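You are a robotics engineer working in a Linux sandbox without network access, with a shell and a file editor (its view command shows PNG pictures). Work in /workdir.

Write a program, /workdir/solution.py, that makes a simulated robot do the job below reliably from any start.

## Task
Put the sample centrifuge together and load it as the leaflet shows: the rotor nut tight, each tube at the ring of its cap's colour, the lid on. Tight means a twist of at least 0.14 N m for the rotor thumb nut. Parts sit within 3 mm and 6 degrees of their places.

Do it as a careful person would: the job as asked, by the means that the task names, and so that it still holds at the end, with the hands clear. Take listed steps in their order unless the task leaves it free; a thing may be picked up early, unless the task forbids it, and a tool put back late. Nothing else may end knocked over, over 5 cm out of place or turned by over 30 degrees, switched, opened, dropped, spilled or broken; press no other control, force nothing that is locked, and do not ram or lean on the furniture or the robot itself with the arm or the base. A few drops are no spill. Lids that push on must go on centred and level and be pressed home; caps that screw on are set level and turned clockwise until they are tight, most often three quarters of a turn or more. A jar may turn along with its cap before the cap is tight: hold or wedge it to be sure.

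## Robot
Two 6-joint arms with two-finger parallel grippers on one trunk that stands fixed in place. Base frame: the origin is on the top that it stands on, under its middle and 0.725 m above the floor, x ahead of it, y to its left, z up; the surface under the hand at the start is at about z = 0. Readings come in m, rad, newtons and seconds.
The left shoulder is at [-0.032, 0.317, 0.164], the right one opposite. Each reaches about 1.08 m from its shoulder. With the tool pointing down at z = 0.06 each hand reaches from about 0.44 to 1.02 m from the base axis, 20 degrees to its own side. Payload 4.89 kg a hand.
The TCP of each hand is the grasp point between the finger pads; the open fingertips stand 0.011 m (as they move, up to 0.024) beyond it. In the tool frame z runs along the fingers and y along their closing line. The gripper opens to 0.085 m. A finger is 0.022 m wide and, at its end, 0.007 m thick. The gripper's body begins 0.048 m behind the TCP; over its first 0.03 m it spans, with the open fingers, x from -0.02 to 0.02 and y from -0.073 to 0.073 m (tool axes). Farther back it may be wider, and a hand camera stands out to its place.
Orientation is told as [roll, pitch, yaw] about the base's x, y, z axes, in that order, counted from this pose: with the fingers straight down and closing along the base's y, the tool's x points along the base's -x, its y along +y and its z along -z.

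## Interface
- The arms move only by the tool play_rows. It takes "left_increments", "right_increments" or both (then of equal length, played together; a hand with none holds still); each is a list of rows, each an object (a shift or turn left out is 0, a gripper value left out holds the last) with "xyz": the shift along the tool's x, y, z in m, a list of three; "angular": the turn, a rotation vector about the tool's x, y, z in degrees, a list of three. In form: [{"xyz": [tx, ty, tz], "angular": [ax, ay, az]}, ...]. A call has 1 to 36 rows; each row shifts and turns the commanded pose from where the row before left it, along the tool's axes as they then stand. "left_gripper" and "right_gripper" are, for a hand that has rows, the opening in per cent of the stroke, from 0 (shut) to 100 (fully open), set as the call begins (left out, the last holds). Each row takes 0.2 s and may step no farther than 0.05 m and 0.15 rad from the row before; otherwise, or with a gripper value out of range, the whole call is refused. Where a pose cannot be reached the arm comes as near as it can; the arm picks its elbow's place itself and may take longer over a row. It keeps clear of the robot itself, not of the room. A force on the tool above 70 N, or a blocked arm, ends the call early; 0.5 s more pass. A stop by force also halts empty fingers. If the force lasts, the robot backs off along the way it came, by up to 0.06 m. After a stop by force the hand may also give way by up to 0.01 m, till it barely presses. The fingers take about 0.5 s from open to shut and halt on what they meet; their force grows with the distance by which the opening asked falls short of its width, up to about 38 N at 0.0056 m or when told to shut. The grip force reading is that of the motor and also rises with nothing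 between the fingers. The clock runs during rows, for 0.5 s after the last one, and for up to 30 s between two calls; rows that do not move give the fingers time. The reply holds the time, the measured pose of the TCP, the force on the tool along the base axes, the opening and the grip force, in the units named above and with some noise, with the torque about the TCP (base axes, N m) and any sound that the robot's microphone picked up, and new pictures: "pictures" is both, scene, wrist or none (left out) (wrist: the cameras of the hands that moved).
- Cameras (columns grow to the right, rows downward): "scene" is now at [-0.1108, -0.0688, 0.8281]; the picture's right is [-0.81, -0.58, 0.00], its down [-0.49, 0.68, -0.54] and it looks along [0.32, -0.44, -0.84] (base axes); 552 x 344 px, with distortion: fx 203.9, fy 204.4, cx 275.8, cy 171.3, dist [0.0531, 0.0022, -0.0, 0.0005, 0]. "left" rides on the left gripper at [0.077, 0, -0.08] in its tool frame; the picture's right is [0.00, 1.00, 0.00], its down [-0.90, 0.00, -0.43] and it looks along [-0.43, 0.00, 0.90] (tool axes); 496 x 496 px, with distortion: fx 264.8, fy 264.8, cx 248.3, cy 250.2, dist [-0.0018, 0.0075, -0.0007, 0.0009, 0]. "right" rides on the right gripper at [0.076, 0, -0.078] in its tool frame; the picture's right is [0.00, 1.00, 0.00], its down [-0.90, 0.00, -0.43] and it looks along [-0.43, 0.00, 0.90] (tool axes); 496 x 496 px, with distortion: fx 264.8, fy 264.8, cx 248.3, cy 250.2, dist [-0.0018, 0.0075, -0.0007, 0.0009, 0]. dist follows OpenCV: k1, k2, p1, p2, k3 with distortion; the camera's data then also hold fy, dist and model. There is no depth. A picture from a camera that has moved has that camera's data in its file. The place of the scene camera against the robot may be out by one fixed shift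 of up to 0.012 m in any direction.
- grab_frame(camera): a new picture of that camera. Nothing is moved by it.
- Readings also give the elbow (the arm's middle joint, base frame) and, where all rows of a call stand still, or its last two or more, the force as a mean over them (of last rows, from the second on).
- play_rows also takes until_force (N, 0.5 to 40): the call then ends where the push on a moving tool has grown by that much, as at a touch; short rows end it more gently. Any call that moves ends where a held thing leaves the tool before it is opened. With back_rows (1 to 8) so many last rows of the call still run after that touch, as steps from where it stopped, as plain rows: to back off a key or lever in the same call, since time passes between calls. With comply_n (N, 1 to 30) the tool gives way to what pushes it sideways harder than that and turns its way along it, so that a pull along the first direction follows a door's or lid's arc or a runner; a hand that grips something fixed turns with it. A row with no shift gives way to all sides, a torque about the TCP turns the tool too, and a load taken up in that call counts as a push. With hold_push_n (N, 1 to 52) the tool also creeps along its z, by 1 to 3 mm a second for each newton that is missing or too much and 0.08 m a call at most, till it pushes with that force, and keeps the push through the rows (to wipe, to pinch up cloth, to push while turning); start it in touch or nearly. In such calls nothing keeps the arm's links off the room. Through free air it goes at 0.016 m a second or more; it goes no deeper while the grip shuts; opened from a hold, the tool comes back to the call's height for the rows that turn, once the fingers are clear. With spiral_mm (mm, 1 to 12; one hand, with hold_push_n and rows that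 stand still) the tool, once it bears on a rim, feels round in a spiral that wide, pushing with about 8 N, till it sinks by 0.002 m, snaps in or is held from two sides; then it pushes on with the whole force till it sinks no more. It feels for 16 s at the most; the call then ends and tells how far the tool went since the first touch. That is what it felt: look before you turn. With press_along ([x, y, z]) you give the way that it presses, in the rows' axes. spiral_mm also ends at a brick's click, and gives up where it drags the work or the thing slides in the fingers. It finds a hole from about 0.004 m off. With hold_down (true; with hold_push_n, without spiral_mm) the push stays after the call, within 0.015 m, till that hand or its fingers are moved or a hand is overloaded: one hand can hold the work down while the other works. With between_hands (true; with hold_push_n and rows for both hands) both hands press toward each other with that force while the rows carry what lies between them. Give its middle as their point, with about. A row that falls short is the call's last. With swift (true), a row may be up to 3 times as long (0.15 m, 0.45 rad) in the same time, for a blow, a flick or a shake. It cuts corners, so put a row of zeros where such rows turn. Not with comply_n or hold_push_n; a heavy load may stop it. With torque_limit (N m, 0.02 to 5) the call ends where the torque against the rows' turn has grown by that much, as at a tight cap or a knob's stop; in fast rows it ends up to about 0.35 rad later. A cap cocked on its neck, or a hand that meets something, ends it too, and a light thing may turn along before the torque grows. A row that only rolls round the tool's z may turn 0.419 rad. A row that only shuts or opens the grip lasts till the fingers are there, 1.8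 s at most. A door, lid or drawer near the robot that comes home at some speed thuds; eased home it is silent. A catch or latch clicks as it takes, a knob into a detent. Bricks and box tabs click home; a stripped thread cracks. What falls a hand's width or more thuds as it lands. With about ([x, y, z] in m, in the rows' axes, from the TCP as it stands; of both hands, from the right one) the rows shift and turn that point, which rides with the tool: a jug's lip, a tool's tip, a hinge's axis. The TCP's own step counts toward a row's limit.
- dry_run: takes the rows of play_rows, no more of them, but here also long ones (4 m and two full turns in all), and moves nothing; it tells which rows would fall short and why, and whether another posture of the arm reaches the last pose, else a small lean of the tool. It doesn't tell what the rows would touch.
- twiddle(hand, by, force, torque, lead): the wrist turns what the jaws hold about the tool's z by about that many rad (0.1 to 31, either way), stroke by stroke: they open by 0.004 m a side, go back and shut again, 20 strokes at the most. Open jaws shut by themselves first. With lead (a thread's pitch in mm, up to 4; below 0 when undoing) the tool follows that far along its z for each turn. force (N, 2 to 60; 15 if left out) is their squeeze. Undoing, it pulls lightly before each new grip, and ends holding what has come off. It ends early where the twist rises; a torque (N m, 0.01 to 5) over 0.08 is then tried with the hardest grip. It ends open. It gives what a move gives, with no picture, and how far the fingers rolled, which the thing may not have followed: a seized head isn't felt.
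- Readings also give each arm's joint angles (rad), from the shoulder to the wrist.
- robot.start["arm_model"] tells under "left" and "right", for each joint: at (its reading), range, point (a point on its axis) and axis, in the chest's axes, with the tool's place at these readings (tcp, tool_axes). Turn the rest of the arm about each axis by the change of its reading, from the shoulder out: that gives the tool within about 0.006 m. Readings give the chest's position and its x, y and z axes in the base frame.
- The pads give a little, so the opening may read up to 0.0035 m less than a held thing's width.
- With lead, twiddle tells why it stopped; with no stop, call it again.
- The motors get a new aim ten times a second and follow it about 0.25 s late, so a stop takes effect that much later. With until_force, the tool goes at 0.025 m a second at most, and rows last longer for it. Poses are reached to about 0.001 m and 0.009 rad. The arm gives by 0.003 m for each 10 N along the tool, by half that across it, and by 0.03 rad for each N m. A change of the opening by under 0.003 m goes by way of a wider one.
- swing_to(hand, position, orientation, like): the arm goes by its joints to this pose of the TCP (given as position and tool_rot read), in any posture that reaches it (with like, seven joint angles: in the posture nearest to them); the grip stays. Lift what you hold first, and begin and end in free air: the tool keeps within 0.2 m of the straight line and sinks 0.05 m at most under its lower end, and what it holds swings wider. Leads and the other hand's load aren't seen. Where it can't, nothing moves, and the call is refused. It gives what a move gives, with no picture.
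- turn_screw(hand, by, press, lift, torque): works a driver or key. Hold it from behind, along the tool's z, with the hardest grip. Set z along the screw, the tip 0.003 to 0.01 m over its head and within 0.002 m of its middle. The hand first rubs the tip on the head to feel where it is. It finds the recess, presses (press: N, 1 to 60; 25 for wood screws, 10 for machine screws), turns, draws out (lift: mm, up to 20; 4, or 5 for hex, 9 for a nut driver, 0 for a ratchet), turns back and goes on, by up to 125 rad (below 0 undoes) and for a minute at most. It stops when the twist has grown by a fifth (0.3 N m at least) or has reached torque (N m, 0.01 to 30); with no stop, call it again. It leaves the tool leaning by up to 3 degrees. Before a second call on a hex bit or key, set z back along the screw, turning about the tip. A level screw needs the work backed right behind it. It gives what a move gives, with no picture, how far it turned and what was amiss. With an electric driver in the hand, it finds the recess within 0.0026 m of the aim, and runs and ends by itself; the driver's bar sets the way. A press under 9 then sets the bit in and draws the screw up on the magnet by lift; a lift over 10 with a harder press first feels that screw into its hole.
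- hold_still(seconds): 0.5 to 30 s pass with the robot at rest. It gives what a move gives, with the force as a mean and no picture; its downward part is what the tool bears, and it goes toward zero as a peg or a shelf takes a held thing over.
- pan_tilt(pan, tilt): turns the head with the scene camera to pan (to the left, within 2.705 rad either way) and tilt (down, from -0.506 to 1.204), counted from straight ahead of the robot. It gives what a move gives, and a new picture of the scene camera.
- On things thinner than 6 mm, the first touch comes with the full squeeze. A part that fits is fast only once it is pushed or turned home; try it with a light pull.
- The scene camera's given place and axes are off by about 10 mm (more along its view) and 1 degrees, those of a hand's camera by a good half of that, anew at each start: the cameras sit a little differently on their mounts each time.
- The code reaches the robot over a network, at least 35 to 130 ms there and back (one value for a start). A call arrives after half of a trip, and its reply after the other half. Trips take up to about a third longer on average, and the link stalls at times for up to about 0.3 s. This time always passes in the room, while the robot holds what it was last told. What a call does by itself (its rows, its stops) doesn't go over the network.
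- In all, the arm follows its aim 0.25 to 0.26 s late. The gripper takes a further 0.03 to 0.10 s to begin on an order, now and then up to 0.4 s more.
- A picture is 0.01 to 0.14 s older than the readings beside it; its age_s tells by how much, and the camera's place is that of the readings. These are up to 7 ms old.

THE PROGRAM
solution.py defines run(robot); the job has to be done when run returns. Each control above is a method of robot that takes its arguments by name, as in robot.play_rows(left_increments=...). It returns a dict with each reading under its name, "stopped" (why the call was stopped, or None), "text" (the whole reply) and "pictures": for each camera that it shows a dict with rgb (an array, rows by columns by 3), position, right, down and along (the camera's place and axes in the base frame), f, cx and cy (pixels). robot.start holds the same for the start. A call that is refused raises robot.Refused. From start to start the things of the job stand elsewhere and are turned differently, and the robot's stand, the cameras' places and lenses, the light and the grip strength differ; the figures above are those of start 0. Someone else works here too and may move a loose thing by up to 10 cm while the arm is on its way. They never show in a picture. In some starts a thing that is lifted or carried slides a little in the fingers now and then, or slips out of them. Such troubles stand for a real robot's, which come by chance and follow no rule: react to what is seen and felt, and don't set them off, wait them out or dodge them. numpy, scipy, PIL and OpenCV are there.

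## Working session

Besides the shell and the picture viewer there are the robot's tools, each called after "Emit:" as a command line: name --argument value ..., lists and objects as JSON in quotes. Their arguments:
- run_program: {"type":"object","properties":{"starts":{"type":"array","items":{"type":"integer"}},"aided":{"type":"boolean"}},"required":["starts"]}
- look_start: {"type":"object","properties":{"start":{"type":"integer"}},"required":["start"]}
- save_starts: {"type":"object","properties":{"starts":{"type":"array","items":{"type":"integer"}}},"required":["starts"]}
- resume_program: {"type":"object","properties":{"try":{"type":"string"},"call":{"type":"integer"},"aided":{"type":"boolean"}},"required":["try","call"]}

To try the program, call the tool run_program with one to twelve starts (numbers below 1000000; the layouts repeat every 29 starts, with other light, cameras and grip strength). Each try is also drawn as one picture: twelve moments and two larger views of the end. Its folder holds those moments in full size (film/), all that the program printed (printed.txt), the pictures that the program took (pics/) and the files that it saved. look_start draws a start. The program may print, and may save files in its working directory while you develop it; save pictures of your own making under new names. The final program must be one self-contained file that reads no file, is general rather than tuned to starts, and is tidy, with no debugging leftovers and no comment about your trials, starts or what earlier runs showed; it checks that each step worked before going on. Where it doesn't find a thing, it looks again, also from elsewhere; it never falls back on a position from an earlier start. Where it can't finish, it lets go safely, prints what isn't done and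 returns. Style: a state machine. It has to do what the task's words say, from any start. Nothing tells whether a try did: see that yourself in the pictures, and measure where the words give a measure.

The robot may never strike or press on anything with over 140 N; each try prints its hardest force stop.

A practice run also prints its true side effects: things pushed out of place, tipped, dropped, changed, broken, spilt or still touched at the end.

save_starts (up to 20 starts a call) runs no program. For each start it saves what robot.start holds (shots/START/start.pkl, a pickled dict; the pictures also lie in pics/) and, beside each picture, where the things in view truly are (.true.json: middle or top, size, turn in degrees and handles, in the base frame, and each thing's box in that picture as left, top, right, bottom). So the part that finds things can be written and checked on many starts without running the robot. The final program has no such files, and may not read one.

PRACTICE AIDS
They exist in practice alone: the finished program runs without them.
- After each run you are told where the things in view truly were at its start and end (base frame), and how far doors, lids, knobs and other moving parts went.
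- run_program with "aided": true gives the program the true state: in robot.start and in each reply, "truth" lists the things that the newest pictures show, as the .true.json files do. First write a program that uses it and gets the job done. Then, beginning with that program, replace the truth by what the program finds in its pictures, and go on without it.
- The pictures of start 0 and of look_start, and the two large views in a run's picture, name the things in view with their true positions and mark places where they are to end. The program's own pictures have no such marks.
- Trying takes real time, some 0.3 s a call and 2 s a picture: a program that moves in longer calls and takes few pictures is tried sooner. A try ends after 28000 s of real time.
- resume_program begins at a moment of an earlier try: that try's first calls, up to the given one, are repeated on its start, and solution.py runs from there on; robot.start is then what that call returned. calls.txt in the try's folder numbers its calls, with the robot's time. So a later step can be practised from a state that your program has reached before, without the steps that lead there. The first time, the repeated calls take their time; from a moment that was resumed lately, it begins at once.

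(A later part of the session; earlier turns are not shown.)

```bash
cd /workdir; cat src/h_job.py
```

```text
# ---------------------------------------------------------------- the job

class State(Enum):
    LOCATE = auto()
    CALIBRATE = auto()
    MEASURE = auto()
    SURVEY = auto()
    CHOOSE = auto()
    SEARCH = auto()
    INSPECT = auto()
    APPROACH = auto()
    GRIP = auto()
    SET_DOWN = auto()
    CARRY = auto()
    FIT = auto()
    TIGHTEN = auto()
    CHECK = auto()
    RECOVER = auto()
    FINISH = auto()
    END = auto()


class Step(NamedTuple):
    kind: Kind
    ring: int = 0

    def __str__(self):
        return f"{self.kind.name} {self.ring + 1}" if self.kind.count > 1 else self.kind.name


class Job:
    """The state machine. Each state is a method that returns the next state or raises Trouble."""
    PATIENCE = 12       # how often a state may come up within one step; choosing and approaching, thrice that
    TWIST = 0.3         # N m for the nut, which needs 0.14

    def __init__(self, robot):
        self.room = Room()
        self.rig = Rig(robot, self.room)
        self.scout = Scout(self.rig)
        self.planner = Planner(self.scout)
        self.steps = [Step(kind, ring) for kind in KINDS[1:] for ring in range(kind.count)]
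        self.visits = Counter()
        self.unseen = None
        self.calibrated = []
        self.rotor = None           # the rotor's place on the spindle
        self.ring_colours = []
        self.plan = None
        self.hand = None
        self.held = None            # the held part's place in the tool frame
        self.goal = None
        self.misplaced = 0          # how many of the best set-downs to pass over, as they failed
        self.tight = False          # whether the nut has taken the twist
        self.lost_at = None         # where this step's part was last
        self.phantoms = []          # where it seemed to be, but was not
        self.failed = None          # the state in which the last trouble came up

    def run(self):
        state = State.LOCATE
        while state is not State.END:
            self.visits[state] += 1
            if self.visits[state] > self.PATIENCE * (3 if state in (State.CHOOSE, State.APPROACH) else 1):
                state = State.FINISH
            try:
                state = getattr(self, state.name.lower())()
            except (Trouble, self.rig.robot.Refused) as trouble:
                print(f"{state.name.lower()}: {trouble}")
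                self.failed, state = state, State.END if state is State.FINISH else State.RECOVER
        print("Not done: " + ", ".join(map(str, self.steps)) if self.steps else "Done: the centrifuge is loaded and shut.")

    @property
    def kind(self):
        return self.steps[0].kind

    @property
    def colour(self):
        return self.ring_colours[self.steps[0].ring] if self.kind is TUBE else ""

    def seat(self):
        """Where the present step's part belongs."""
        kind, ring = self.steps[0]
        if kind is ROTOR:
            return Place.upright(self.room.base.xy, kind.sits, self.room.base.place.yaw)
        if kind in (BUCKET, TUBE):
            return Place.upright(self.rotor.at(ring_middles()[ring]), kind.sits, self.rotor.yaw + RING_ANGLES[ring])
        return Place.upright(self.rotor.origin, kind.sits)

    def on_bench(self, thing):
        room = self.room
        return apart(thing.xy, room.base.xy) > 0.09 and thing.xy[0] < room.back - 0.1 and thing.xy[1] > room.wall

    def holds(self):
        slimmest = min([self.kind.width, *(2 * radius for radius, _, _ in self.kind.flanks)])
        return slimmest - 0.005 < self.rig.width(self.hand) < self.kind.width + 0.005

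    def take_up(self, held):
        self.held = held
        self.rig.loads[self.hand] = NO_BALLS if held is None else balls_of(self.kind, held)

    def let_go(self, slack=SLACK):
        self.rig.play(self.hand, [], self.kind.width + slack, rest=3)
        self.take_up(None)

    # getting to know the bench

    def locate(self):
        """Find the rotor and the centrifuge roughly, with the cameras as they are given."""
        room, scout, start = self.room, self.scout, self.rig.robot.start
        if self.unseen is None:
            scene = start["pictures"]["scene"]
            walls = side_wall([self.rig.view_of("right", start)]), side_wall([View(scene, camera_of(scene))])
            room.wall = walls[0] or (walls[1] or room.wall) + 0.03
        self.unseen = np.where(scout.cells[:, 1] < room.wall + 1.1, 1.0, 0.1)
        found = {thing.kind: thing for thing in scout.search({BASE: 1, ROTOR: 1}, self.unseen, 10)}
        if len(found) < 2:
            raise Trouble("the centrifuge and its rotor were not both found")
        room.base, room.things = found[BASE], [found[ROTOR]]
        room.clutter, room.back = 0.11, room.base.xy[0] + 0.38
        return State.CALIBRATE

    def calibrate(self):
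        """Calibrate both hand cameras; after three rounds one has to do."""
        for hand in HANDS:
            if hand not in self.calibrated and self.scout.calibrate(hand, self.room.things[0].place):
                self.calibrated.append(hand)
        if len(self.calibrated) < (2 if self.visits[State.CALIBRATE] < 3 else 1):
            raise Trouble("the pictures of the rotor do not agree")
        self.scout.hands = self.calibrated
        return State.MEASURE

    def measure(self):
        """Measure the spindle and the turn of its tang."""
        room, scout = self.room, self.scout
        fresh = self.visits[State.MEASURE] > 1 or self.plan is not None
        found = scout.search({BASE: 1}, scout.interest(room.base.xy, 0.15), 5, [] if fresh else scout.views)
        if not found:
            raise Trouble("the centrifuge was not found")
        room.base = found[0]
        room.base.place = scout.spindle()
        room.back = room.base.xy[0] + 0.39
        room.wall = side_wall([view for view in scout.views if view.hand in scout.hands]) or room.base.xy[1] - 0.545
        self.rig.stops = None
        return State.CHOOSE if self.plan else State.SURVEY

    def survey(self):
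        """Map all the parts, as things to take and as things to keep clear of."""
        room, scout = self.room, self.scout
        unseen = np.maximum(self.unseen, 0.15) * scout.interest(room.base.xy, 0.56)
        found = scout.search({kind: kind.count for kind in KINDS[1:]}, unseen, 12, scout.views, self.on_bench)
        room.things = []
        for thing in found:
            room.add(thing)
        room.clutter = 0.045
        self.visits.clear()
        return State.CHOOSE

    # taking a part

    def candidates(self):
        return [thing for thing in self.room.things if (thing.kind, thing.colour) == (self.kind, self.colour)]

    def choose(self):
        """Plan the grip. Things for which there is none are looked at again."""
        things = self.candidates()
        plan = self.planner.best([thing for thing in things if thing.sure], self.seat())
        if plan is None:
            return State.INSPECT if things else State.SEARCH
        self.plan, self.hand = plan, plan.hand
        return State.APPROACH

    def search(self):
        """Look for a missing part, standing or fallen: round where it was last, then all over the bench."""
        room, scout = self.room, self.scout
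        near = self.lost_at is not None and self.visits[State.SEARCH] % 3
        unseen = scout.interest(self.lost_at, 0.13) if near else scout.interest(room.base.xy, 0.6)

        def accept(thing):
            return (thing.colour == self.colour and self.on_bench(thing) and room.vacant(thing.xy)
                    and (thing.sure or all(apart(thing.xy, xy) > 0.01 for xy in self.phantoms)))

        for thing in scout.search({self.kind: 1}, unseen, 5 if near else 10, accept=accept, finders=(find, find_lying)):
            room.add(thing)
        return State.CHOOSE

    def inspect(self):
        """Settle by close pictures whether a doubtful find is the part."""
        thing = min(self.candidates(), key=lambda each: (each.sure, -each.score))
        try:
            place = self.scout.confirm(thing)
        except NoWay:
            place = None
        self.room.remove(thing)
        if place is None:
            self.phantoms.append(thing.xy)
        else:
            self.room.add(Thing(thing.kind, place, 1.0, thing.colour))
        return State.CHOOSE

    def approach(self):
        """Look at the part from just above it. The hand goes in only if the part is where the plan has it."""
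        _, hand, thing, pose, _ = self.plan
        view = self.rig.look_from(hand, backed_off(pose), thing.kind.width + SLACK, [pose, lifted(pose, thing.kind)])
        self.scout.note(view)
        place, self.lost_at = self.scout.spot(view, thing), thing.xy
        self.room.remove(thing)
        if place is None:
            self.planner.failures.append((hand, pose))
            return State.SEARCH
        moved, thing.place = apart(place.origin, thing.place.origin), place
        self.room.add(thing)
        for _, goal in self.planner.grips(hand, thing, [pose.pitch]) if moved < 0.006 else ():
            if abs(wrap(goal.yaw - pose.yaw)) < 0.12:
                self.goal = goal
                return State.GRIP
        return State.CHOOSE

    def grip(self):
        rig, hand, thing = self.rig, self.hand, self.plan.thing
        lag = (rig.aim[hand].origin - rig.pose(hand).p) * (0.8, 0.8, 0)
        if rig.slide(hand, self.goal.shifted(lag), 0.005, until_force=5, rest=1)["stopped"]:
            rig.slide(hand, backed_off(self.goal))
            raise Trouble(f"the fingers met something on their way to the {thing.kind.name}")
        before = rig.pose(hand)
        rig.play(hand, [], 0.0, rest=4)
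        if not self.holds():
            self.let_go()
            rig.slide(hand, backed_off(self.goal))
            raise Trouble(f"the {thing.kind.name} was not between the fingers")
        self.room.remove(thing)
        if thing.kind is TUBE and not thing.lying:
            self.room.holes.append(thing.xy)
        self.take_up(held_as(thing, before._replace(p=rig.pose(hand).p)))
        if rig.slide(hand, lifted(self.goal, thing.kind), 0.015, rest=1)["stopped"] or not self.holds():
            raise Trouble(f"the {thing.kind.name} did not come up")
        self.visits[State.CARRY] = self.visits[State.FIT] = 0
        return State.CARRY if self.plan.direct else State.SET_DOWN

    def look_at_load(self, poses, height):
        """Take the held part to this height over the first reachable of these poses, and measure how it sits."""
        for pose in poses:
            over = pose.shifted((height - self.held.carried_by(pose.frame).origin[2]) * UP)
            try:
                view = self.rig.look_from(self.hand, over, then=[pose])
            except NoWay:
                continue
            if not self.holds():
                raise Trouble(f"the {self.kind.name} is no longer in the fingers")
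            seen = in_hand(view, self.kind, self.held)
            if seen.match > 0.4:
                self.take_up(seen.place)
            elif height == CARRY_Z:
                raise Trouble(f"the {self.kind.name} does not show as it was taken")
            return pose, view
        raise NoWay(f"no way was found to put the {self.kind.name} down")

    def lower(self, pose, force):
        """Lower the hand till it touches or is just under this pose. Returns how far above the pose it is."""
        reply = self.rig.slide(self.hand, pose.shifted(-0.001 * UP), 0.003, until_force=force, rest=1)
        if not self.holds():
            raise Trouble(f"the {self.kind.name} is no longer in the fingers: {reply['stopped']}")
        return self.rig.pose(self.hand).p[2] - pose.p[2]

    def set_down(self):
        """Put the held part down, to take it anew with a grip that serves better."""
        kind, planned = self.kind, self.held
        poses = self.planner.set_downs(self.hand, kind, planned, self.seat())
        pose, _ = self.look_at_load(itertools.islice(poses, self.misplaced, self.misplaced + 8), 0.08)
        lean = resting(kind, planned)[1]
        pose = put_pose(self.held, planned.carried_by(pose.frame).origin, pose.yaw, lean)
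        self.misplaced += 3
        if self.rig.gap(self.hand, pose, kind.width + SLACK, low=True) < -0.003:
            raise Trouble(f"the {kind.name} has slid too far to be put down here")
        self.release(pose)
        self.misplaced = 0
        return State.CHOOSE

    def release(self, pose):
        """Lower the held part by touch to about this pose, and leave it there."""
        rig, hand, kind = self.rig, self.hand, self.kind
        rig.slide(hand, pose.shifted(0.05 * UP), 0.015)
        spare = min(0.03, fingertip_z(pose) - 0.001)
        if self.lower(pose.shifted(-spare * UP), 3) - spare > 0.01:
            raise Trouble(f"something is where the {kind.name} was to go")
        thing = Thing(kind, at_rest(kind, self.held.carried_by(rig.frame(hand))), 1.0, self.colour)
        self.let_go()
        self.room.add(thing)
        rig.slide(hand, backed_off(rig.pose(hand)), 0.015)

    # fitting a part

    def carry(self):
        """Bring the part over its seat, and measure both in one picture."""
        kind = self.kind
        fits = sorted(self.planner.fits(self.hand, kind, self.held, self.seat()), key=lambda each: each[0])
        if not fits or self.visits[State.CARRY] > 3:
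            return State.SET_DOWN
        retries = (self.visits[State.CARRY] - 1) % max(len(fits), 1)
        pose, view = self.look_at_load([pose for _, pose in fits[retries:] + fits[:retries]], CARRY_Z)
        if kind not in (ROTOR, LID):
            self.find_rotor(view)
        seat = self.seat()
        yaws = seat_yaws(kind, self.held, seat) if kind is ROTOR else [pose.yaw]
        self.goal = put_pose(self.held, seat.origin, min(yaws, key=lambda yaw: abs(wrap(yaw - pose.yaw))))
        if self.rig.gap(self.hand, self.goal, kind.width, skip=[self.room.base], low=True) < 0.002:
            raise Trouble(f"the {kind.name} sits too far askew in the fingers")
        return State.FIT

    def find_rotor(self, view):
        """Measure the mounted rotor anew; it has some play on the tang, and the centrifuge may have been moved."""
        def measured(guess):
            return max((fit([view], ROTOR, guess.changed(np.array([0, 0, 0, 0, 0, turn])), (0.002, 0.002, 0, 0, 0, 0.03))
                        for turn in (0.0, 0.05, -0.05)), key=lambda each: each.match)

        seen = measured(self.rotor)
        if seen.match < 0.4:
            moved = [measured(Place.upright(thing.xy, ROTOR.sits, self.rotor.yaw + wrap(thing.place.yaw - self.rotor.yaw, math.pi)))
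                     for thing in find(view, ROTOR, self.rotor.origin, 0.13, ROTOR.sits)[:1]]
            if not moved or moved[0].match < 0.6:
                raise Trouble("the rotor does not show where it was")
            seen = moved[0]
        self.rotor = seen.place
        self.room.base.place = self.room.base.place._replace(origin=point(seen.place.origin, 0.0))

    def fit(self):
        """Lower the part onto its seat, feeling for the hole or the tang where it catches."""
        rig, hand, kind, goal = self.rig, self.hand, self.kind, self.goal
        goal = goal.shifted(rig.settle(hand, goal.shifted((kind.enters - kind.sits + 0.004) * UP), self.held.origin))
        if kind is BUCKET:
            goal = goal.shifted(max(0.0, ROTOR_TOP + 0.0025 - fingertip_z(goal)) * UP)
        push = {"press_along": (-UP @ goal.axes).tolist(), "hold_push_n": 9}
        short = self.lower(goal, 7)
        for turn in (0.0, 0.0, 0.06, -0.06) if kind is ROTOR else (0.0,):
            if short > 0.004:
                if turn:
                    rig.slide(hand, put_pose(self.held, self.seat().origin + (short + 0.003) * UP, goal.yaw + turn), 0.003)
                rig.play(hand, [], rest=5, spiral_mm=3, **push)
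                short = self.lower(rig.pose(hand).at_height(goal.p[2]), 7)
        if short > 0.004:
            raise Trouble(f"the {kind.name} stays {1000 * short:.0f} mm above its seat")
        if kind is LID:
            rig.play(hand, [], rest=6, **push)
            rig.slide(hand, rig.pose(hand).at_height(goal.p[2] + short))
        self.let_go(0.012)
        rig.slide(hand, rig.pose(hand).shifted(0.075 * UP), 0.015)
        self.tight, self.lost_at = False, goal.p[:2]
        return State.CHECK

    def tighten(self):
        """Spin the nut down with the wrist till it takes the twist."""
        rig = self.rig
        middle = point(self.rotor.origin, NUT_TIGHT + 0.0075 + TIP)
        turns = []
        for hand in self.scout.hands:
            gaps = [rig.gap(hand, Pose(middle, yaw), 0.05, skip=[self.room.base], low=True) for yaw in YAWS]
            turns += [(self.planner.strain(hand, Pose(middle, yaw), gap) + np.mean(np.less(gaps, 0)) * 3, hand, yaw)
                      for yaw, gap in zip(YAWS, gaps) if gap > Rig.SAFE]
        if not turns:
            raise Trouble("no hand reaches the nut")
        _, self.hand, yaw = min(turns)
        pose = Pose(middle, yaw)
        self.find_rotor(rig.look_from(self.hand, pose.shifted(0.07 * UP), NUT.width + SLACK, [pose]))
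        pose = Pose(point(self.rotor.origin, middle[2]), yaw)
        pose = pose.shifted(rig.settle(self.hand, pose.shifted(0.025 * UP)))
        for _ in range(6):
            if rig.slide(self.hand, pose, 0.005, until_force=6)["stopped"]:
                raise Trouble("the fingers met something beside the nut")
            reply = rig.call("twiddle", self.hand, hand=self.hand, by=25, force=15, torque=self.TWIST, lead=1.25)
            if rig.width(self.hand) < NUT.width:
                raise Trouble("the nut is not between the fingers")
            if "twist" in (reply["stopped"] or ""):
                rig.slide(self.hand, rig.pose(self.hand).shifted(0.07 * UP), 0.015)
                self.tight, self.visits[State.CHECK] = True, 0
                return State.CHECK
            pose = Pose(point(rig.pose(self.hand).p, middle[2]), rig.pose(self.hand).yaw)
        raise Trouble("the nut turns without getting tight")

    def check(self):
        """See in a picture that the part is home."""
        kind, seat = self.kind, self.seat()
        views = self.scout.views_over(self.hand, seat.at(kind.height * UP), self.visits[State.CHECK] > 1)
        if kind is ROTOR:
            home = self.check_rotor(views[0])
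        else:
            if kind is not LID:
                self.find_rotor(views[0])
            heights = [kind.sits] if kind is not NUT else [NUT_TIGHT] if self.tight else np.linspace(NUT.sits, NUT_TIGHT, 3)
            home = any(is_home(views, kind, Place.upright(self.seat().origin, z), self.colour) for z in heights)
        if not home:
            self.tight = False
            raise Trouble(f"the {kind.name} does not show in its place")
        if kind is NUT and not self.tight:
            return State.TIGHTEN
        if kind is LID:
            self.room.add(Thing(LID, seat, 1.0))
        self.steps.pop(0)
        self.visits.clear()
        self.lost_at, self.phantoms = None, []
        return State.CHOOSE if self.steps else State.FINISH

    def check_rotor(self, view):
        """Whether the rotor sits level and low on the spindle. Reads the colours of its rings."""
        for thing in find(view, ROTOR, self.room.base.xy, 0.01, ROTOR.sits)[:1]:
            seen = fit([view], ROTOR, thing.place, (0.002, 0.002, 0.004, 0.03, 0.03, 0.05))
            if seen.match > 0.6 and abs(seen.place.origin[2] - ROTOR.sits) < 0.003:
                self.rotor = Place.upright(seen.place.origin, ROTOR.sits, seen.place.yaw)
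                rims = [band(view, self.rotor.at(middle), 0.0145, 0.0165) for middle in ring_middles()]
                shares = [[tinted(rim, colour).mean() for colour in COLOURS] for rim in rims]
                self.ring_colours = [COLOURS[index] for index in linear_sum_assignment(
                    np.repeat(shares, 2, axis=1), maximize=True)[1] // 2]
                return True
        return False

    # trouble and the end

    def rise(self):
        """Lift the working hand straight up, clear of what it was at."""
        rig, hand = self.rig, self.hand
        pose = rig.pose(hand)
        lowest = min([pose.p[2] - TIP, *(placed(rig.loads[hand], pose)[:, 2] - 0.01)])
        for rise in np.arange(CARRY_Z - lowest, 0.0, -0.02):
            if rig.gap(hand, pose.shifted(rise * UP), rig.width(hand)) > Rig.SAFE:
                rig.slide(hand, pose.shifted(rise * UP), 0.015, rest=1)
                break

    def recover(self):
        """Get clear, see what the fingers hold, and take up the step again from there."""
        self.visits[State.RECOVER] -= 1
        if self.failed in (State.LOCATE, State.CALIBRATE):
            return State.LOCATE
        if self.failed in (State.MEASURE, State.SURVEY) or self.hand is None:
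            return self.failed
        if self.failed is State.RECOVER:
            return State.FINISH
        dropped = self.held is not None and not self.holds()
        if dropped:
            self.lost_at = self.rig.pose(self.hand).p[:2]
            self.let_go()
        self.rise()
        if self.held is not None:
            return State.SET_DOWN if self.failed is State.SET_DOWN else State.CARRY
        if dropped:
            return State.CHECK if apart(self.lost_at, self.seat().origin) < 0.04 else State.SEARCH
        if self.failed is State.TIGHTEN or self.failed is State.CHECK and self.visits[State.CHECK] % 3:
            return State.CHECK
        if self.failed in (State.APPROACH, State.GRIP):
            self.planner.failures.append((self.hand, self.plan.pose))
        return State.SEARCH if self.failed is State.CHECK else State.CHOOSE

    def finish(self):
        """Put what is still held back where it was taken, and take both hands clear."""
        rig = self.rig
        if self.held is not None:
            rig.travel(self.hand, lifted(self.plan.pose, self.kind))
            self.release(self.plan.pose)
        for hand in HANDS:
            if rig.pose(hand).p[2] < 0.33:
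                for pose in itertools.islice(rig.rests_clear_of(hand, rig.balls(rig.other(hand))), 5):
                    path = rig.route(hand, pose, rig.width(hand), rig.balls(rig.other(hand)))
                    if path:
                        rig.follow(hand, path)
                        break
        return State.END


def run(robot):
    Job(robot).run()
```

```bash
cd /workdir; cat src/d_room.py
```

```text
# ---------------------------------------------------------------- the room and the moves through it

class Trouble(Exception):
    """A step did not work out."""


class NoWay(Trouble):
    """A move was not begun, as no safe way was found for it."""


class Room:
    """What the arms must keep clear of."""
    POLE = np.vstack([chain((0, 0, 0), (0, 0, 0.18), 0.05, 5), chain((0, 0, 0.2), (-0.05, 0, 0.9), 0.035, 14)])

    def __init__(self):
        self.wall = -0.5            # y of the wall at the bench's right end
        self.back = 0.62            # x of the wall behind the bench; leaflets lean on it
        self.clutter = 0.16         # what is not mapped stays below this
        self.base = None
        self.things = []
        self.nooks = []             # points known to lie in front of the leaflets
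        self.holes = []             # the rack's holes that tubes were taken from

    def add(self, thing):
        self.things.append(thing)
        if thing.sure:
            self.nooks.append(thing.xy + (thing.kind.radius + 0.015, 0))

    def vacant(self, xy, but=None):
        """Whether no mapped thing is at this point."""
        return all(apart(xy, thing.xy) > 0.8 * thing.kind.radius for thing in self.things if thing is not but)

    def remove(self, thing):
        if thing in self.things:
            self.things.remove(thing)

    def wall_gap(self, balls):
        x, y, z, radius = balls.T
        foot = np.full(len(balls), self.back - 0.235)
        for nook in self.nooks:
            if nook[0] > self.back - 0.235:
                foot = np.where(np.abs(y - nook[1]) < 0.11, np.maximum(foot, nook[0]), foot)
        leaflets = np.maximum((foot - x) * 0.81 + z * 0.59, z - 0.27)
        return float((np.minimum(np.minimum(y - self.wall, self.back + 0.02 - x), leaflets) - radius).min())

    def thing_gap(self, balls, skip=()):
        things = [thing for thing in (self.base, *self.things) if thing and thing not in skip]
        if not things or not len(balls):
            return 1.0
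        x, y, radius, top = np.array([row for thing in things for row in thing.cylinders()]).T
        side = np.hypot(balls[:, :1] - x, balls[:, 1:2] - y) - radius
        above = balls[:, 2:3] - top
        gaps = np.where((side > 0) & (above > 0), np.hypot(side, above), np.maximum(side, above))
        return float((gaps - balls[:, 3:]).min())


def shortest_path(start, goal, stations, leg):
    """A* search from start to goal by way of the stations; leg gives the poses between two, or None."""
    def distance(a, b):
        return np.linalg.norm(a.p - b.p) + 0.03 * abs(wrap(a.yaw - b.yaw)) + 0.03

    nodes, paths, queue = [start, goal, *stations], {}, [(0.0, 0.0, 0, 0)]
    for _ in range(600):
        while queue and queue[0][2] in paths:
            heapq.heappop(queue)
        if not queue:
            break
        _, cost, index, parent = heapq.heappop(queue)
        poses = leg(nodes[parent], nodes[index]) if index else []
        if poses is None:
            continue
        paths[index] = paths.get(parent, []) + poses
        if index == 1:
            return paths[index]
        for other, node in enumerate(nodes):
            if other not in paths:
                total = cost + distance(nodes[index], node)
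                heapq.heappush(queue, (total + 1.5 * distance(node, goal), total, other, index))
    return None


class Rig:
    """The robot with its newest readings, its commanded poses and safe moves."""
    SAFE = 0.008        # the least gap that a planned pose may leave

    def __init__(self, robot, room):
        self.robot, self.room = robot, room
        self.readings = dict(robot.start)
        self.arms = {hand: Arm(hand, robot.start["arm_model"][hand]) for hand in HANDS}
        self.aim = {hand: self.frame(hand) for hand in HANDS}
        self.lenses = {hand: camera_of(robot.start["pictures"][hand]).within(self.frame(hand)) for hand in HANDS}
        self.mounts = {hand: np.zeros(6) for hand in HANDS}
        self.loads = {hand: NO_BALLS for hand in HANDS}
        self.rests = {hand: self.rest_poses(self.arms[hand]) for hand in HANDS}
        self.stops = {hand: min(0.26, self.housing_angle(hand) - 0.02) for hand in HANDS}

    @staticmethod
    def other(hand):
        return HANDS[hand == "left"]

    @staticmethod
    def rest_poses(arm):
        """Poses high over the bench, to wait in or to pass through, each with its balls."""
        rests = []
        for angle, radius, z in itertools.product(np.radians(np.arange(-150, 151, 15)),
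                                                  (0.3, 0.42, 0.55), (0.36, 0.5, 0.62)):
            pose = Pose(point(arm.foot + radius * heading(angle), z), angle)
            body = arm.body(pose)
            if body and pose.p[0] > -0.2:
                rests.append((pose, body.balls))
        return rests

    # readings

    def frame(self, hand):
        turn = Rotation.from_euler("xyz", self.readings[f"{hand}_tool_rot"]).as_matrix()
        return Place(np.array(self.readings[f"{hand}_position"], float), turn @ Pose(UP).axes)

    def pose(self, hand):
        _, pitch, yaw = self.readings[f"{hand}_tool_rot"]
        return Pose(np.array(self.readings[f"{hand}_position"], float), yaw, pitch)

    def width(self, hand):
        return self.readings[f"{hand}_width"]

    def force(self, hand):
        return np.array(self.readings[f"{hand}_force"], float)

    def housing_angle(self, hand):
        """How far the shoulder housing points from straight ahead toward the other arm."""
        return math.pi / 2 + self.arms[hand].side * self.readings[f"{hand}_joint angles"][0]

    def balls(self, hand):
        """The balls of an arm as it stands, with its load."""
        arm, pose = self.arms[hand], self.pose(hand)
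        body = arm.body(pose, self.width(hand))
        return np.vstack([arm.column, body.balls if body else placed(arm.HAND, pose),
                          placed(self.loads[hand], pose)])

    def view_of(self, hand, reply):
        """A hand's picture. Its camera's place is reckoned from the tool's, which reads more exactly."""
        tool = self.frame(hand)
        return View(reply["pictures"][hand], self.lenses[hand].carried_by(tool), self.mounts[hand], tool,
                    self.width(hand), hand, self.screens(hand, self.pose(hand)))

    def screens(self, hand, pose):
        """Balls for those parts of the robot that may hide the bench from a hand in this pose."""
        arm = self.arms[hand]
        body = arm.body(pose)
        return np.vstack([arm.column, self.balls(self.other(hand)), Room.POLE, *([body.shoulder] if body else [])])

    # plain moves

    def call(self, control, hand, /, **arguments):
        """Run a control; after a stop the commanded pose is the measured one."""
        reply = getattr(self.robot, control)(**arguments)
        self.readings.update(reply)
        if "out of reach" in reply["text"]:
            reply["stopped"] = reply["stopped"] or "out of reach"
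        if reply["stopped"] or control != "play_rows" or {"hold_push_n", "comply_n"} & set(arguments):
            self.aim[hand] = self.frame(hand)
        return reply

    def rows(self, hand, poses):
        """A row for the step to each pose, each with the place that it leads to."""
        places = [self.aim[hand], *(pose.frame for pose in poses)]
        steps = [place.within(before) for before, place in zip(places, places[1:])]
        return [({"xyz": step.origin.tolist(), "angular": Rotation.from_matrix(step.axes).as_rotvec(True).tolist()}, place)
                for step, place in zip(steps, places[1:])]

    def reaches(self, hand, poses):
        """Whether the controller finds all of these poses within reach, and clear of the robot itself."""
        rows = [row for row, _ in self.rows(hand, poses[::-math.ceil(len(poses) / 36)][::-1])]
        try:
            return "would fall short" not in self.robot.dry_run(**{f"{hand}_increments": rows})["text"]
        except self.robot.Refused:
            return True

    def play(self, hand, poses, opening=None, rest=0, **options):
        """Play one row to each pose, then rest for some rows. Returns the last reply."""
        steps = self.rows(hand, poses)
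        steps += [({}, steps[-1][1] if steps else self.aim[hand])] * rest
        if opening is not None:
            options[f"{hand}_gripper"] = float(np.clip(100 * opening / STROKE, 0, 100))
        pictures = options.pop("pictures", "none")
        while True:
            batch, steps = steps[:36], steps[36:]
            self.aim[hand] = batch[-1][1]
            options[f"{hand}_increments"] = [row for row, _ in batch]
            reply = self.call("play_rows", hand, pictures="none" if steps else pictures, **options)
            if reply["stopped"] or not steps:
                return reply

    def line(self, hand, goal, step=0.03):
        """Poses along the straight line from the commanded pose to the goal."""
        position, axes = self.aim[hand]
        yaw = math.atan2(-axes[0, 1], axes[1, 1])
        start = np.array([*position, yaw, math.atan2(axes[2, 0], -axes[2, 2])])
        end = np.array([*goal.p, yaw + wrap(goal.yaw - yaw), goal.pitch])
        count = math.ceil(max(np.linalg.norm(goal.p - position) / step, np.linalg.norm((end - start)[3:]) / 0.1, 1))
        return [Pose(row[:3], *row[3:]) for row in np.linspace(start, end, count + 1)[1:]]

    def slide(self, hand, goal, step=0.03, **options):
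        return self.play(hand, self.line(hand, goal, step), **options)

    def settle(self, hand, goal, spot=(0, 0, 0)):
        """Come down to the goal in stages, each making up for what a spot of the tool frame missed sideways.

        Returns how far the aim has to be shifted for that.
        """
        offset = np.zeros(3)
        for height in (0.012, 0.008, 0.004, 0.0):
            reply = self.slide(hand, goal.shifted(offset + height * UP), 0.005, until_force=6, rest=1)
            miss = (goal.p + goal.axes @ spot - self.frame(hand).at(spot)) * (1, 1, 0)
            if reply["stopped"] or np.linalg.norm(miss) < 0.0004:
                break
            offset += np.clip(0.8 * miss, -0.003, 0.003)
        return offset

    def look(self, hand, opening=None):
        """A picture of the hand's camera, with the arm at rest."""
        return self.view_of(hand, self.play(hand, [], opening, rest=2, pictures="wrist"))

    # planned moves

    def housing_free(self, hand, body):
        """Whether the shoulder housing, which hangs as low as the bowl's lip, misses the centrifuge."""
        arm = self.arms[hand]
        if self.stops:
            return wrap(arm.side * bearing(body.aside) - math.pi / 2) + math.pi / 2 > self.stops[hand]
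        offset = self.room.base.place.origin - arm.foot
        along, across = offset @ body.aside, abs(np.cross(offset, body.aside)[2])
        return along < 0 or math.hypot(max(along - 0.194, 0), max(across - 0.018, 0)) > 0.0838

    def gap(self, hand, pose, opening=STROKE, load=None, skip=(), low=False, others=None):
        """The smallest gap that this pose leaves.

        The fingers and the load may touch the things in skip; with low, they may near the bench.
        """
        arm, room = self.arms[hand], self.room
        body = arm.body(pose, opening)
        if body is None or not self.housing_free(hand, body):
            return -1.0
        load = placed(self.loads[hand] if load is None else load, pose)
        ends, middle = np.vstack([body.fingers, load]), np.vstack([body.links, body.hand])
        balls = np.vstack([body.shoulder, middle, ends])
        high = middle if low else np.vstack([middle, ends])
        if others is None:
            others = self.arms[self.other(hand)].column
        return min(room.wall_gap(balls[:len(balls) - low * len(load)]), room.thing_gap(middle),
                   room.thing_gap(body.shoulder, [room.base]), room.thing_gap(ends, skip) + 0.008 * low,
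                   float((high[:, 2] - high[:, 3]).min()) - room.clutter + 0.015,
                   arm.self_gap(body, load) - 0.008, ball_gap(balls, np.vstack([others, Room.POLE])) - 0.008)

    def route(self, hand, goal, opening, others):
        """Poses to the goal that leave a safe gap, or near a tight end a gap that grows from there on."""
        arm, start = self.arms[hand], self.pose(hand)
        ends = [(end, self.gap(hand, end, opening, others=others)) for end in (start, goal)]

        def clear(pose, least):
            near = [gap - 0.003 + 0.15 * np.linalg.norm(pose.p - end.p) for end, gap in ends]
            return self.gap(hand, pose, opening, others=others) >= max(min(least, *near), -0.9)

        def leg(first, last, least):
            poses = arm.sweep(first, last, 0.04 if least > self.SAFE else 0.02)
            return poses if all(clear(pose, least) for pose in poses) else None

        if min(gap for _, gap in ends) < -0.9:
            return None
        tops = [[end.at_height(max(end.p[2], z)) for end in (start, goal)] for z in (0.2, 0.25, 0.3, 0.36, 0.44)]
        for least in (0.03, 0.02, self.SAFE):
            for stops in [[], *tops]:
                legs = [leg(*pair, least) for pair in zip([start, *stops], [*stops, goal])]
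                if all(legs):
                    return sum(legs, [])
            if least < 0.03:
                chance = np.random.default_rng(0)
                stations = [Pose(end.p + chance.normal(0.07 * UP, 0.07), end.yaw + chance.normal(0, 0.6),
                                 end.pitch * chance.random()) for end in (start, goal) for _ in range(40)]
                stations += [*sum(tops, []), *(pose for pose, _ in self.rests[hand])]
                path = shortest_path(start, goal, [pose for pose in stations if clear(pose, least)],
                                     functools.partial(leg, least=least))
                if path:
                    return path
        return None

    def rests_clear_of(self, hand, balls):
        """Rest poses of a hand that are clear of the room and of these balls: the roomy and near ones first."""
        here = self.pose(hand).p
        rests = [(max(0.045 - ball_gap(own, balls), 0), np.linalg.norm(pose.p - here), pose)
                 for pose, own in self.rests[hand] if self.room.wall_gap(own) > 0.02]
        for lacking, _, pose in sorted(rests, key=lambda rest: rest[:2]):
            if lacking < 0.03 and self.gap(hand, pose) > 0.02:
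                yield pose

    def can_make_way(self, hand, poses, opening):
        """Whether the other arm has a rest pose that leaves room for these poses."""
        other = self.other(hand)
        return (apart(poses[0].p, self.arms[other].foot) > 0.36
                or next(self.rests_clear_of(other, self.swept(hand, poses, opening)), None) is not None)

    def swept(self, hand, poses, opening=STROKE):
        bodies = [self.arms[hand].body(pose, opening) for pose in poses]
        return np.vstack([self.arms[hand].column] + [body.balls for body in bodies if body]
                         + [placed(self.loads[hand], pose) for pose in poses])

    def make_way(self, hand, poses, opening=STROKE):
        """Move the other arm, if it is in the way of these poses. Returns whether they are free."""
        other, needed = self.other(hand), self.swept(hand, poses, opening)
        if ball_gap(self.balls(other)[len(self.arms[other].column):], needed) > 0.035:
            return True
        for pose in itertools.islice(self.rests_clear_of(other, np.vstack([needed, self.balls(hand)])), 6):
            path = self.route(other, pose, self.width(other), self.balls(hand))
            if path:
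                self.follow(other, path)
                return True
        return False

    def follow(self, hand, path, opening=None, **options):
        reply = self.play(hand, self.line(hand, path[0], 0.045) + path[1:], opening, **options)
        miss = np.linalg.norm(self.pose(hand).p - path[-1].p)
        if miss > 0.006:
            self.aim[hand] = self.frame(hand)
        if reply["stopped"] or miss > 0.012:
            raise Trouble(f"the {hand} arm did not arrive: {reply['stopped'] or 'it fell short'}")
        return reply

    def travel(self, hand, goal, opening=None, then=(), **options):
        """Go to a pose through free air; the other arm first makes way, also for the poses that follow."""
        other = self.other(hand)
        width = self.width(hand) if opening is None else max(opening, self.width(hand))
        path = self.route(hand, goal, width, self.arms[other].column)
        if path is None:
            raise NoWay(f"no way for the {hand} arm")
        if not self.make_way(hand, [*path[::2], goal, *then], width):
            self.step_aside(hand, [goal, *then], width)
            path = self.route(hand, goal, width, self.balls(other))
            if path is None:
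                raise NoWay(f"the {other} arm is in the way")
        if not self.reaches(hand, [*path, *then]):
            raise NoWay(f"the {hand} arm would fall short")
        return self.follow(hand, path, opening, **options)

    def step_aside(self, hand, poses, opening):
        """Draw this arm back so that the other one can get out of the way of these poses."""
        if self.make_way(hand, poses, opening):
            return
        others = self.balls(self.other(hand))
        homes = sorted(self.rests_clear_of(hand, others), key=lambda pose: self.arms[hand].side * pose.p[1])
        for home in [pose for pose in homes if pose.p[0] > 0.25][:10]:
            path = self.route(hand, home, opening, others)
            if path:
                self.follow(hand, path)
                break
        if not self.make_way(hand, poses, opening):
            raise NoWay(f"the {self.other(hand)} arm cannot make way")

    def look_from(self, hand, pose, opening=None, then=()):
        reply = self.travel(hand, pose, opening, then, rest=2, pictures="wrist")
        return self.view_of(hand, reply)
```

```bash
cd /workdir; cat src/f_scout.py src/ca_parts.py
```

```text
# ---------------------------------------------------------------- searching the bench

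LENS_AXIS = np.array([-0.43, 0.0, 0.9026])
LENS_DOWN = np.array([-0.9026, 0.0, -0.43])


def aimed_at(target, distance, yaw, pitch, aside=0.0):
    """The tool pose whose camera has the target in the middle of its picture, or aside of it and a little higher."""
    pose = Pose(np.asarray(target, float), yaw, pitch)
    ray = LENS_AXIS + (0, aside, 0) - 0.6 * abs(aside) * LENS_DOWN
    return pose.shifted(-pose.axes @ (LENS + distance * ray / np.linalg.norm(ray)))


def eye_of(pose):
    return pose.p + pose.axes @ LENS


class Scout:
    """Looks for parts, each time from the camera pose that shows most of what is still unknown."""
    XS, YS = np.arange(-0.06, 0.66, 0.003), np.arange(-1.2, 0.75, 0.003)

    def __init__(self, rig):
        self.rig, self.room = rig, rig.room
        self.hands = list(HANDS)        # those whose cameras can be trusted
        self.views = []
        self.bare = np.zeros((len(self.XS), len(self.YS)), np.float32)
        self.unnoted = []
        self.cells = grid(np.arange(0.0, 0.61, 0.02), np.arange(-1.2, 0.73, 0.02), 0.02).reshape(-1, 3)
        self.posts = []
        for hand, x, y, yaw in itertools.product(HANDS, (0.12, 0.22, 0.32, 0.42), np.arange(-1.0, 0.65, 0.1),
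                                                 np.radians(np.arange(-180, 180, 45))):
            pose = Pose(np.array([x, y, 0.29]), yaw, 0.25)
            if rig.arms[hand].body(pose):
                self.posts.append((hand, pose, self.sight(pose, self.cells)))

    @staticmethod
    def sight(pose, points):
        """How well each point shows from this pose, from 0 to 1, if nothing is in between."""
        local = (points - pose.p) @ pose.axes - LENS
        depth = np.maximum(local @ LENS_AXIS, 1e-3)
        across, down = np.abs(local[:, 1]) / depth, local @ LENS_DOWN / depth
        framed = (across < 0.82) & (down > -0.82) & ((down < 0.08) | (down < 0.5) & (across < 0.24))
        return (framed * np.clip((0.58 - np.linalg.norm(local, axis=1)) / 0.2, 0, 0.8)).astype(np.float32)

    def interest(self, xy, radius):
        """Weights of the bench's cells: 1 round this point, and less farther off."""
        distance = np.linalg.norm(self.cells[:, :2] - xy, axis=1)
        return np.where(distance < radius, 1.0, 0.2 * (radius / np.maximum(distance, radius)) ** 2)

    def next_view(self, unseen, doubts, views):
        """Take the most telling picture and lower the weights in unseen by what it showed.

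        A doubtful thing counts where the pose shows it from another side than the views did.
        """
        rig, room = self.rig, self.room
        unseen[self.cells[:, 1] < room.wall + 0.02] = 0
        tops = np.array([thing.place.at(thing.kind.height * UP) for thing in doubts]).reshape(-1, 3)
        eyes = [np.array([view.eye for view in views if view.shows(top[None])]).reshape(-1, 3) for top in tops]
        tall = [(*thing.xy, 0.05, 0.09) for thing in (room.base, *room.things) if thing and thing.kind.radius > 0.08]

        def gain(pose, sight, screens=NO_BALLS):
            eye = eye_of(pose)
            fresh = [not (np.linalg.norm(earlier - eye, axis=1) < 0.13).any() for earlier in eyes]
            return float(sight @ unseen + 40 * (self.sight(pose, tops) * ~hidden(eye, tops, screens)) @ fresh)

        choices = []
        for hand, pose, sight in sorted(self.posts, key=lambda post: -gain(*post[1:])):
            if len(choices) < 40 and hand in self.hands and rig.gap(hand, pose) > 0.025:
                screens = rig.screens(hand, pose)
                sight = sight * ~hidden(eye_of(pose), self.cells, np.vstack([screens, *tall]))
                choices.append((gain(pose, sight, screens), hand, pose, sight))
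        for _, hand, pose, sight in sorted(choices, key=lambda choice: -choice[0])[:8]:
            try:
                view = rig.look_from(hand, pose, STROKE)
            except NoWay:
                continue
            unseen *= 1 - sight
            return self.note(view)
        raise Trouble("no viewpoint can be reached")

    def search(self, wanted, unseen, limit, views=(), accept=lambda thing: True, finders=(find,)):
        """Take up to limit pictures, till the wanted number of each kind is sure. Returns the best finds."""
        def sighting(view, kind):
            return view, [thing for finder in finders for thing in finder(view, kind)]

        views = [view for view in views if view.hand in self.hands]
        sightings = {kind: [sighting(view, kind) for view in views] for kind in wanted}
        for taken in itertools.count():
            found = [thing for kind, count in wanted.items()
                     for thing in list(filter(accept, fuse(sightings[kind], kind)))[:count]]
            doubts = [thing for thing in found if not thing.sure]
            if taken == limit or len(found) - len(doubts) == sum(wanted.values()):
                return found
            views.append(self.next_view(unseen, doubts, views))
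            for kind in wanted:
                sightings[kind].append(sighting(views[-1], kind))

    def poses_round(self, hand, target, framings, pitches):
        """For each framing (least distance, aside) a pose that shows the target, from sides as unlike as may be."""
        rig, arm, chosen = self.rig, self.rig.arms[hand], []
        rim = target + circle(0.07, 0.0, 6)
        posts = np.vstack([Room.POLE, *(each.column for each in rig.arms.values())])

        def novelty(yaw, pitch):
            return min((math.hypot(wrap(yaw - other.yaw), 2 * (pitch - other.pitch)) for other in chosen), default=1)

        for least, aside in framings:
            choices = []
            for yaw, pitch in itertools.product(np.radians(np.arange(-180, 180, 20)), pitches):
                for farther in (0.0, 0.03, 0.06, 0.1, 0.14):
                    pose = aimed_at(target, least + farther, yaw, pitch, aside)
                    if rig.gap(hand, pose) > 0.022 and not hidden(
                            eye_of(pose), rim, np.vstack([arm.body(pose).shoulder, posts])).any():
                        choices.append((novelty(yaw, pitch) * (1 - 4 * farther), pose))
                        break
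            chosen += [max(choices, key=lambda choice: choice[0])[1]] if choices else []
        return sorted(chosen, key=lambda pose: arm.body(pose).roll)

    def views_round(self, hand, target, framings, pitches):
        views = []
        for pose in self.poses_round(hand, target, framings, pitches):
            try:
                views.append(self.note(self.rig.look_from(hand, pose, STROKE)))
            except NoWay:
                continue
        return views

    def calibrate(self, hand, rotor):
        """Find how the hand's camera sits on its mount, from pictures of the rotor. Returns whether it worked."""
        framings = ((0.2, 0.0), (0.2, 0.0), (0.24, 0.45), (0.24, -0.45), (0.4, 0.4), (0.4, -0.4))
        views = self.views_round(hand, rotor.at(0.008 * UP), framings, (0.55, 0.2, -0.2))
        mount = mount_from(views, rotor)
        if mount is None:
            return False
        self.rig.mounts[hand] = mount
        for view in self.views:
            if view.hand == hand:
                view.remount(mount)
        return True

    def views_over(self, hand, target, afresh):
        """Pictures of something on the centrifuge: from where the hand is, or afresh from other sides."""
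        views = self.views_round(hand, target, [(0.17, 0.0)] * 2, (0.3, 0.0)) if afresh else []
        return views or [self.rig.look(hand, STROKE)]

    def close_views(self, target, distance, pitches):
        """Pictures of a point from two sides, by the hand that is best placed for it."""
        for hand in sorted(self.hands, key=lambda hand: abs(apart(self.rig.arms[hand].foot, target) - 0.55)):
            views = self.views_round(hand, target, [(distance, 0.0)] * 2, pitches)
            if views:
                return views
        raise NoWay("no viewpoint can be reached")

    def spindle(self):
        """The centrifuge's place, its x along the tang, from pictures taken straight over it."""
        guess = self.room.base.place
        views = self.close_views(guess.at(0.11 * UP), 0.19, (0.445,))
        middle = fit(views, BASE, guess, (0.003, 0.003, 0.001, 0, 0, 0), reaches=(7, 4, 2.5)).place.origin
        fits = [fit(views, BASE, Place.upright(middle, middle[2], yaw), (0.001, 0.001, 0.001, 0, 0, 0.1))
                for yaw in np.radians(np.arange(0, 180, 6))]
        best = max(fits, key=lambda each: each.match)
        if best.match < 0.5:
            raise Trouble("the spindle is not where it seemed to be")
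        return best.place

    def confirm(self, thing):
        """The place of a doubtful thing, if close pictures from two sides agree on it."""
        views = self.close_views(thing.place.at(thing.kind.hold * UP), 0.18, (0.445, 0.2, 0.0))
        fits = sorted((remeasured(view, thing) for view in views), key=lambda each: -each.match)
        agreed = apart(fits[0].place.origin, fits[-1].place.origin) < 0.003
        return fits[0].place if agreed and fits[0].match > 0.55 and fits[-1].match > 0.42 else None

    def spot(self, view, thing):
        """Where a close picture shows this thing: at its mapped place, or else at one near it that is not mapped."""
        finds = [each for each in (find_lying if thing.lying else find)(view, thing.kind, thing.xy, 0.13)
                 if each.colour == thing.colour and self.room.vacant(each.xy, thing)]
        near = [each for each in finds if apart(each.xy, thing.xy) < 0.012]
        seen = max((remeasured(view, each) for each in (thing, *near[:1])), key=lambda each: each.match)
        if seen.match > (0.42 if near else 0.5):
            return seen.place
        moved = (remeasured(view, each) for each in finds if each.score > 0.45)
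        return next((seen.place for seen in moved if seen.match > 0.55), None)

    def note(self, view):
        self.views.append(view)
        self.unnoted.append(view)
        return view

    def clearance(self, points):
        """How far round each point the bench is plain and grey, in the picture that shows most of it so."""
        cells = grid(self.XS, self.YS, 0.0)
        while self.unnoted:
            view = self.unnoted.pop()
            if view.hand in self.hands:
                rgb, seen = view.colours(cells)
                plain = seen & (view.roughness(cells) < 0.09) & (chroma(rgb)[1] < 0.3) & (rgb.mean(-1) > 0.25)
                plain &= np.linalg.norm(cells - view.eye, axis=2) < 0.6
                self.bare = np.maximum(self.bare, 0.003 * cv2.distanceTransform(
                    np.pad(plain, 1).astype(np.uint8), cv2.DIST_L2, 5)[1:-1, 1:-1])
        rows, columns = (np.searchsorted(axis[:-1], values) for axis, values in zip((self.XS, self.YS), points.T))
        return self.bare[rows, columns]


# ---------------------------------------------------------------- the parts

TOP, HOLE, NEAR, FAR = range(4)     # a circle is a top's rim or a hole's, or shows on the side toward or off the camera
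RING_PITCH = 0.047              # distance of the rotor's rings from its axis
RING_ANGLES = np.radians([90, 270, 30, 210, 150, 330])      # from the slot, in opposite pairs
COLOURS = ("red", "yellow", "blue")
ROTOR_TOP = 0.111               # z of the rings, once the rotor is on
NUT_TIGHT = 0.138               # z of the nut's underside, once it is screwed down
BENCH = (-0.1, 0.72)            # the range of x that the bench covers
HUES = {"red": (0.0, 0.25), "yellow": (0.85, 0.3), "green": (2.3, 0.35), "blue": (3.9, 0.3)}


@dataclass(frozen=True, eq=False)
class Kind:
    """A sort of part. Heights count from its underside."""
    name: str
    count: int
    radius: float
    height: float
    marks: tuple                # circles to find it by: radius, height, weight
    circles: tuple              # edges to measure it by: radius, height, side
    flanks: tuple = ()          # more of them, along its sides: radius, lower and upper height
    profile: tuple = ()         # of a part that can fall over: its circles and flanks as they show from the side
    lies: tuple = ()            # of such a part when it lies: z of the middle of its underside, and its axis's lean
    width: float = 0.0          # between the fingers
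    hold: float = 0.0           # height of the middle of the grip
    bite: float = 0.0           # how far the fingertips reach past that
    floor: float = -1.0         # height of what the fingertips must stay above
    stands: float = 0.0         # z of the underside at the start
    enters: float = 0.0         # z of the underside where it first meets its seat
    sits: float = 0.0           # z of the underside when it is home


BASE = Kind("base", 1, 0.089, 0.103,
            marks=((0.0781, 0.103, 0.35), (0.0835, 0.103, 0.35), (0.0199, 0.049, 0.3)),
            circles=((0.0779, 0.1032, TOP), (0.0832, 0.1032, TOP), (0.0198, 0.0488, TOP)))
ROTOR = Kind("rotor", 1, 0.066, 0.026,
             marks=((0.066, 0.005, 1.0),),
             circles=((0.0659, 0.0079, FAR), (0.0661, 0.0008, NEAR)),
             width=0.034, hold=0.018, bite=0.0085, floor=0.008, enters=0.154, sits=0.103)
WASHER = Kind("washer", 1, 0.016, 0.009,
              marks=((0.016, 0.009, 0.55), (0.0044, 0.009, 0.45)),
              circles=((0.0161, 0.0088, TOP), (0.0044, 0.0089, TOP), (0.016, -0.0003, NEAR)),
              width=0.0315, hold=0.005, bite=0.004, floor=0.0, enters=0.154, sits=0.129)
NUT = Kind("nut", 1, 0.016, 0.016,
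           marks=((0.0155, 0.016, 0.55), (0.0042, 0.016, 0.45)),
           circles=((0.016, 0.015, FAR), (0.0043, 0.016, TOP), (0.016, 0.0057, NEAR)),
           width=0.032, hold=0.01, bite=0.007, floor=0.0, enters=0.154, sits=0.146)
BUCKET = Kind("bucket", 6, 0.0142, 0.063,
              marks=((0.014, 0.0635, 0.5), (0.0097, 0.0635, 0.5)),
              circles=((0.0139, 0.0633, TOP), (0.0098, 0.0634, HOLE), (0.011, 0.004, NEAR)),
              flanks=((0.011, 0.005, 0.038),),
              profile=(((0.0139, 0.0633, TOP), (0.0098, 0.0634, HOLE), (0.0139, 0.053, NEAR), (0.01, 0.0005, NEAR)),
                       ((0.011, 0.003, 0.048), (0.0139, 0.055, 0.0615))),
              lies=(0.0108, 1.515),
              width=0.028, hold=0.058, bite=0.009, enters=0.111, sits=0.0575)
TUBE = Kind("tube", 6, 0.01, 0.1,
            marks=((0.01, 0.1, 1.0),),
            circles=((0.0099, 0.0997, TOP), (0.01, 0.0845, NEAR), (0.0063, 0.007, NEAR)),
            flanks=((0.008, 0.035, 0.072),),
            profile=(((0.0099, 0.0997, TOP), (0.01, 0.0845, NEAR)), ((0.008, 0.01, 0.078), (0.01, 0.087, 0.098))),
            lies=(0.0078, 1.545),
            width=0.0204, hold=0.092, bite=0.012, stands=0.006, enters=0.1205, sits=0.062)
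LID = Kind("lid", 1, 0.089, 0.1,
           marks=((0.0865, 0.004, 0.4), (0.0868, 0.0735, 0.25), (0.0136, 0.1003, 0.35)),
           circles=((0.0884, 0.001, NEAR), (0.0836, 0.0077, NEAR), (0.0836, 0.001, FAR), (0.0883, 0.0077, FAR),
                    (0.0863, 0.0739, FAR), (0.0138, 0.0997, FAR)),
           width=0.028, hold=0.088, bite=0.011, floor=0.074, enters=0.103, sits=0.095)
KINDS = (BASE, ROTOR, WASHER, NUT, BUCKET, TUBE, LID)


def ring_middles():
    return np.array([point(RING_PITCH * heading(angle), 0.008) for angle in RING_ANGLES])


def circle(radius, z, count=24):
    angles = (np.arange(count) + 0.5) * 2 * math.pi / count
    return np.column_stack([radius * np.cos(angles), radius * np.sin(angles), np.full(count, z)])


def outline(kind, eye):
    """Points and tangents of a part's edges, as they show to an eye given in the part's frame."""
    points, tangents = [], []
    off_axis = math.hypot(eye[0], eye[1])
    circles, flanks = kind.circles, kind.flanks
    if kind.profile and eye[2] - kind.height < 0.45 * off_axis:
        circles, flanks = kind.profile
    for radius, z, side in circles:
        outward = circle(1.0, 0.0, 60 if radius > 0.05 else 28 if radius > 0.005 else 16)
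        rim = radius * outward + z * UP
        facing = ((eye - rim) * outward).sum(1) / np.linalg.norm(eye - rim, axis=1)
        from_above = np.full(len(rim), eye[2] - z > 0.2 * off_axis)
        shown = {TOP: from_above | (facing > 0.1), HOLE: from_above, NEAR: facing > 0.1, FAR: facing < 0.0}[side]
        points.append(rim[shown])
        tangents.append(np.cross(UP, outward[shown]))
    for (radius, low, high), side in itertools.product(flanks if off_axis > 0.03 else (), (1, -1)):
        foot = radius * heading(bearing(eye) + side * math.acos(radius / off_axis))
        points.append(foot + np.outer(np.linspace(low, high, 2 + int((high - low) / 0.0053)), UP))
        tangents += [UP] * len(points[-1])
    if kind is ROTOR:
        points += [middle + circle(0.018, 0.0) for middle in ring_middles()]
        tangents += [np.cross(UP, circle(1.0, 0.0))] * len(RING_ANGLES)
    if kind is BASE:
        for quarter, (tang, length) in enumerate([(0.0086, 0.003), (0.0055, 0.0062)] * 2):
            out, along = heading(quarter * math.pi / 2), heading((quarter + 1) * math.pi / 2)
            points += [tang * out + step * along + 0.127 * UP for step in np.linspace(-length, length, 8)]
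            points += [0.095 * out + side * step * along + 0.047 * UP
                       for step in np.linspace(0.068, 0.086, 5) for side in (1, -1)]
            tangents += [along] * 18
    return np.vstack(points), np.vstack(tangents)


def lying_place(kind, xy, yaw):
    """The place of a part that lies with its middle at this point and its top toward this bearing."""
    z, lean = kind.lies
    axes = Rotation.from_euler("ZY", [yaw, lean]).as_matrix()
    return Place(point(np.subtract(xy[:2], kind.height / 2 * axes[:2, 2]), z), axes)


def at_rest(kind, place):
    """The nearest place in which a part stands or lies on the bench."""
    if place.axes[2, 2] < 0.5:
        return lying_place(kind, place.at(kind.height / 2 * UP), bearing(place.axes[:, 2]))
    return Place.upright(place.origin, kind.stands, place.yaw)


def balls_of(kind, place):
    """Balls that hold a part."""
    size = min(kind.radius + 0.002, 0.022)
    rim = circle(max(kind.radius - size, 0.0), 0.0, 12 if kind.radius > size else 1)
    end = min(size, kind.height / 2) if kind.radius > size else 0.4 * min(size, kind.height)
    levels = np.linspace(end, kind.height - end, math.ceil(kind.height / (1.5 * size)))
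    middles = place.at(np.vstack([rim + level * UP for level in levels]))
    return np.column_stack([middles, np.full(len(middles), size)])
```

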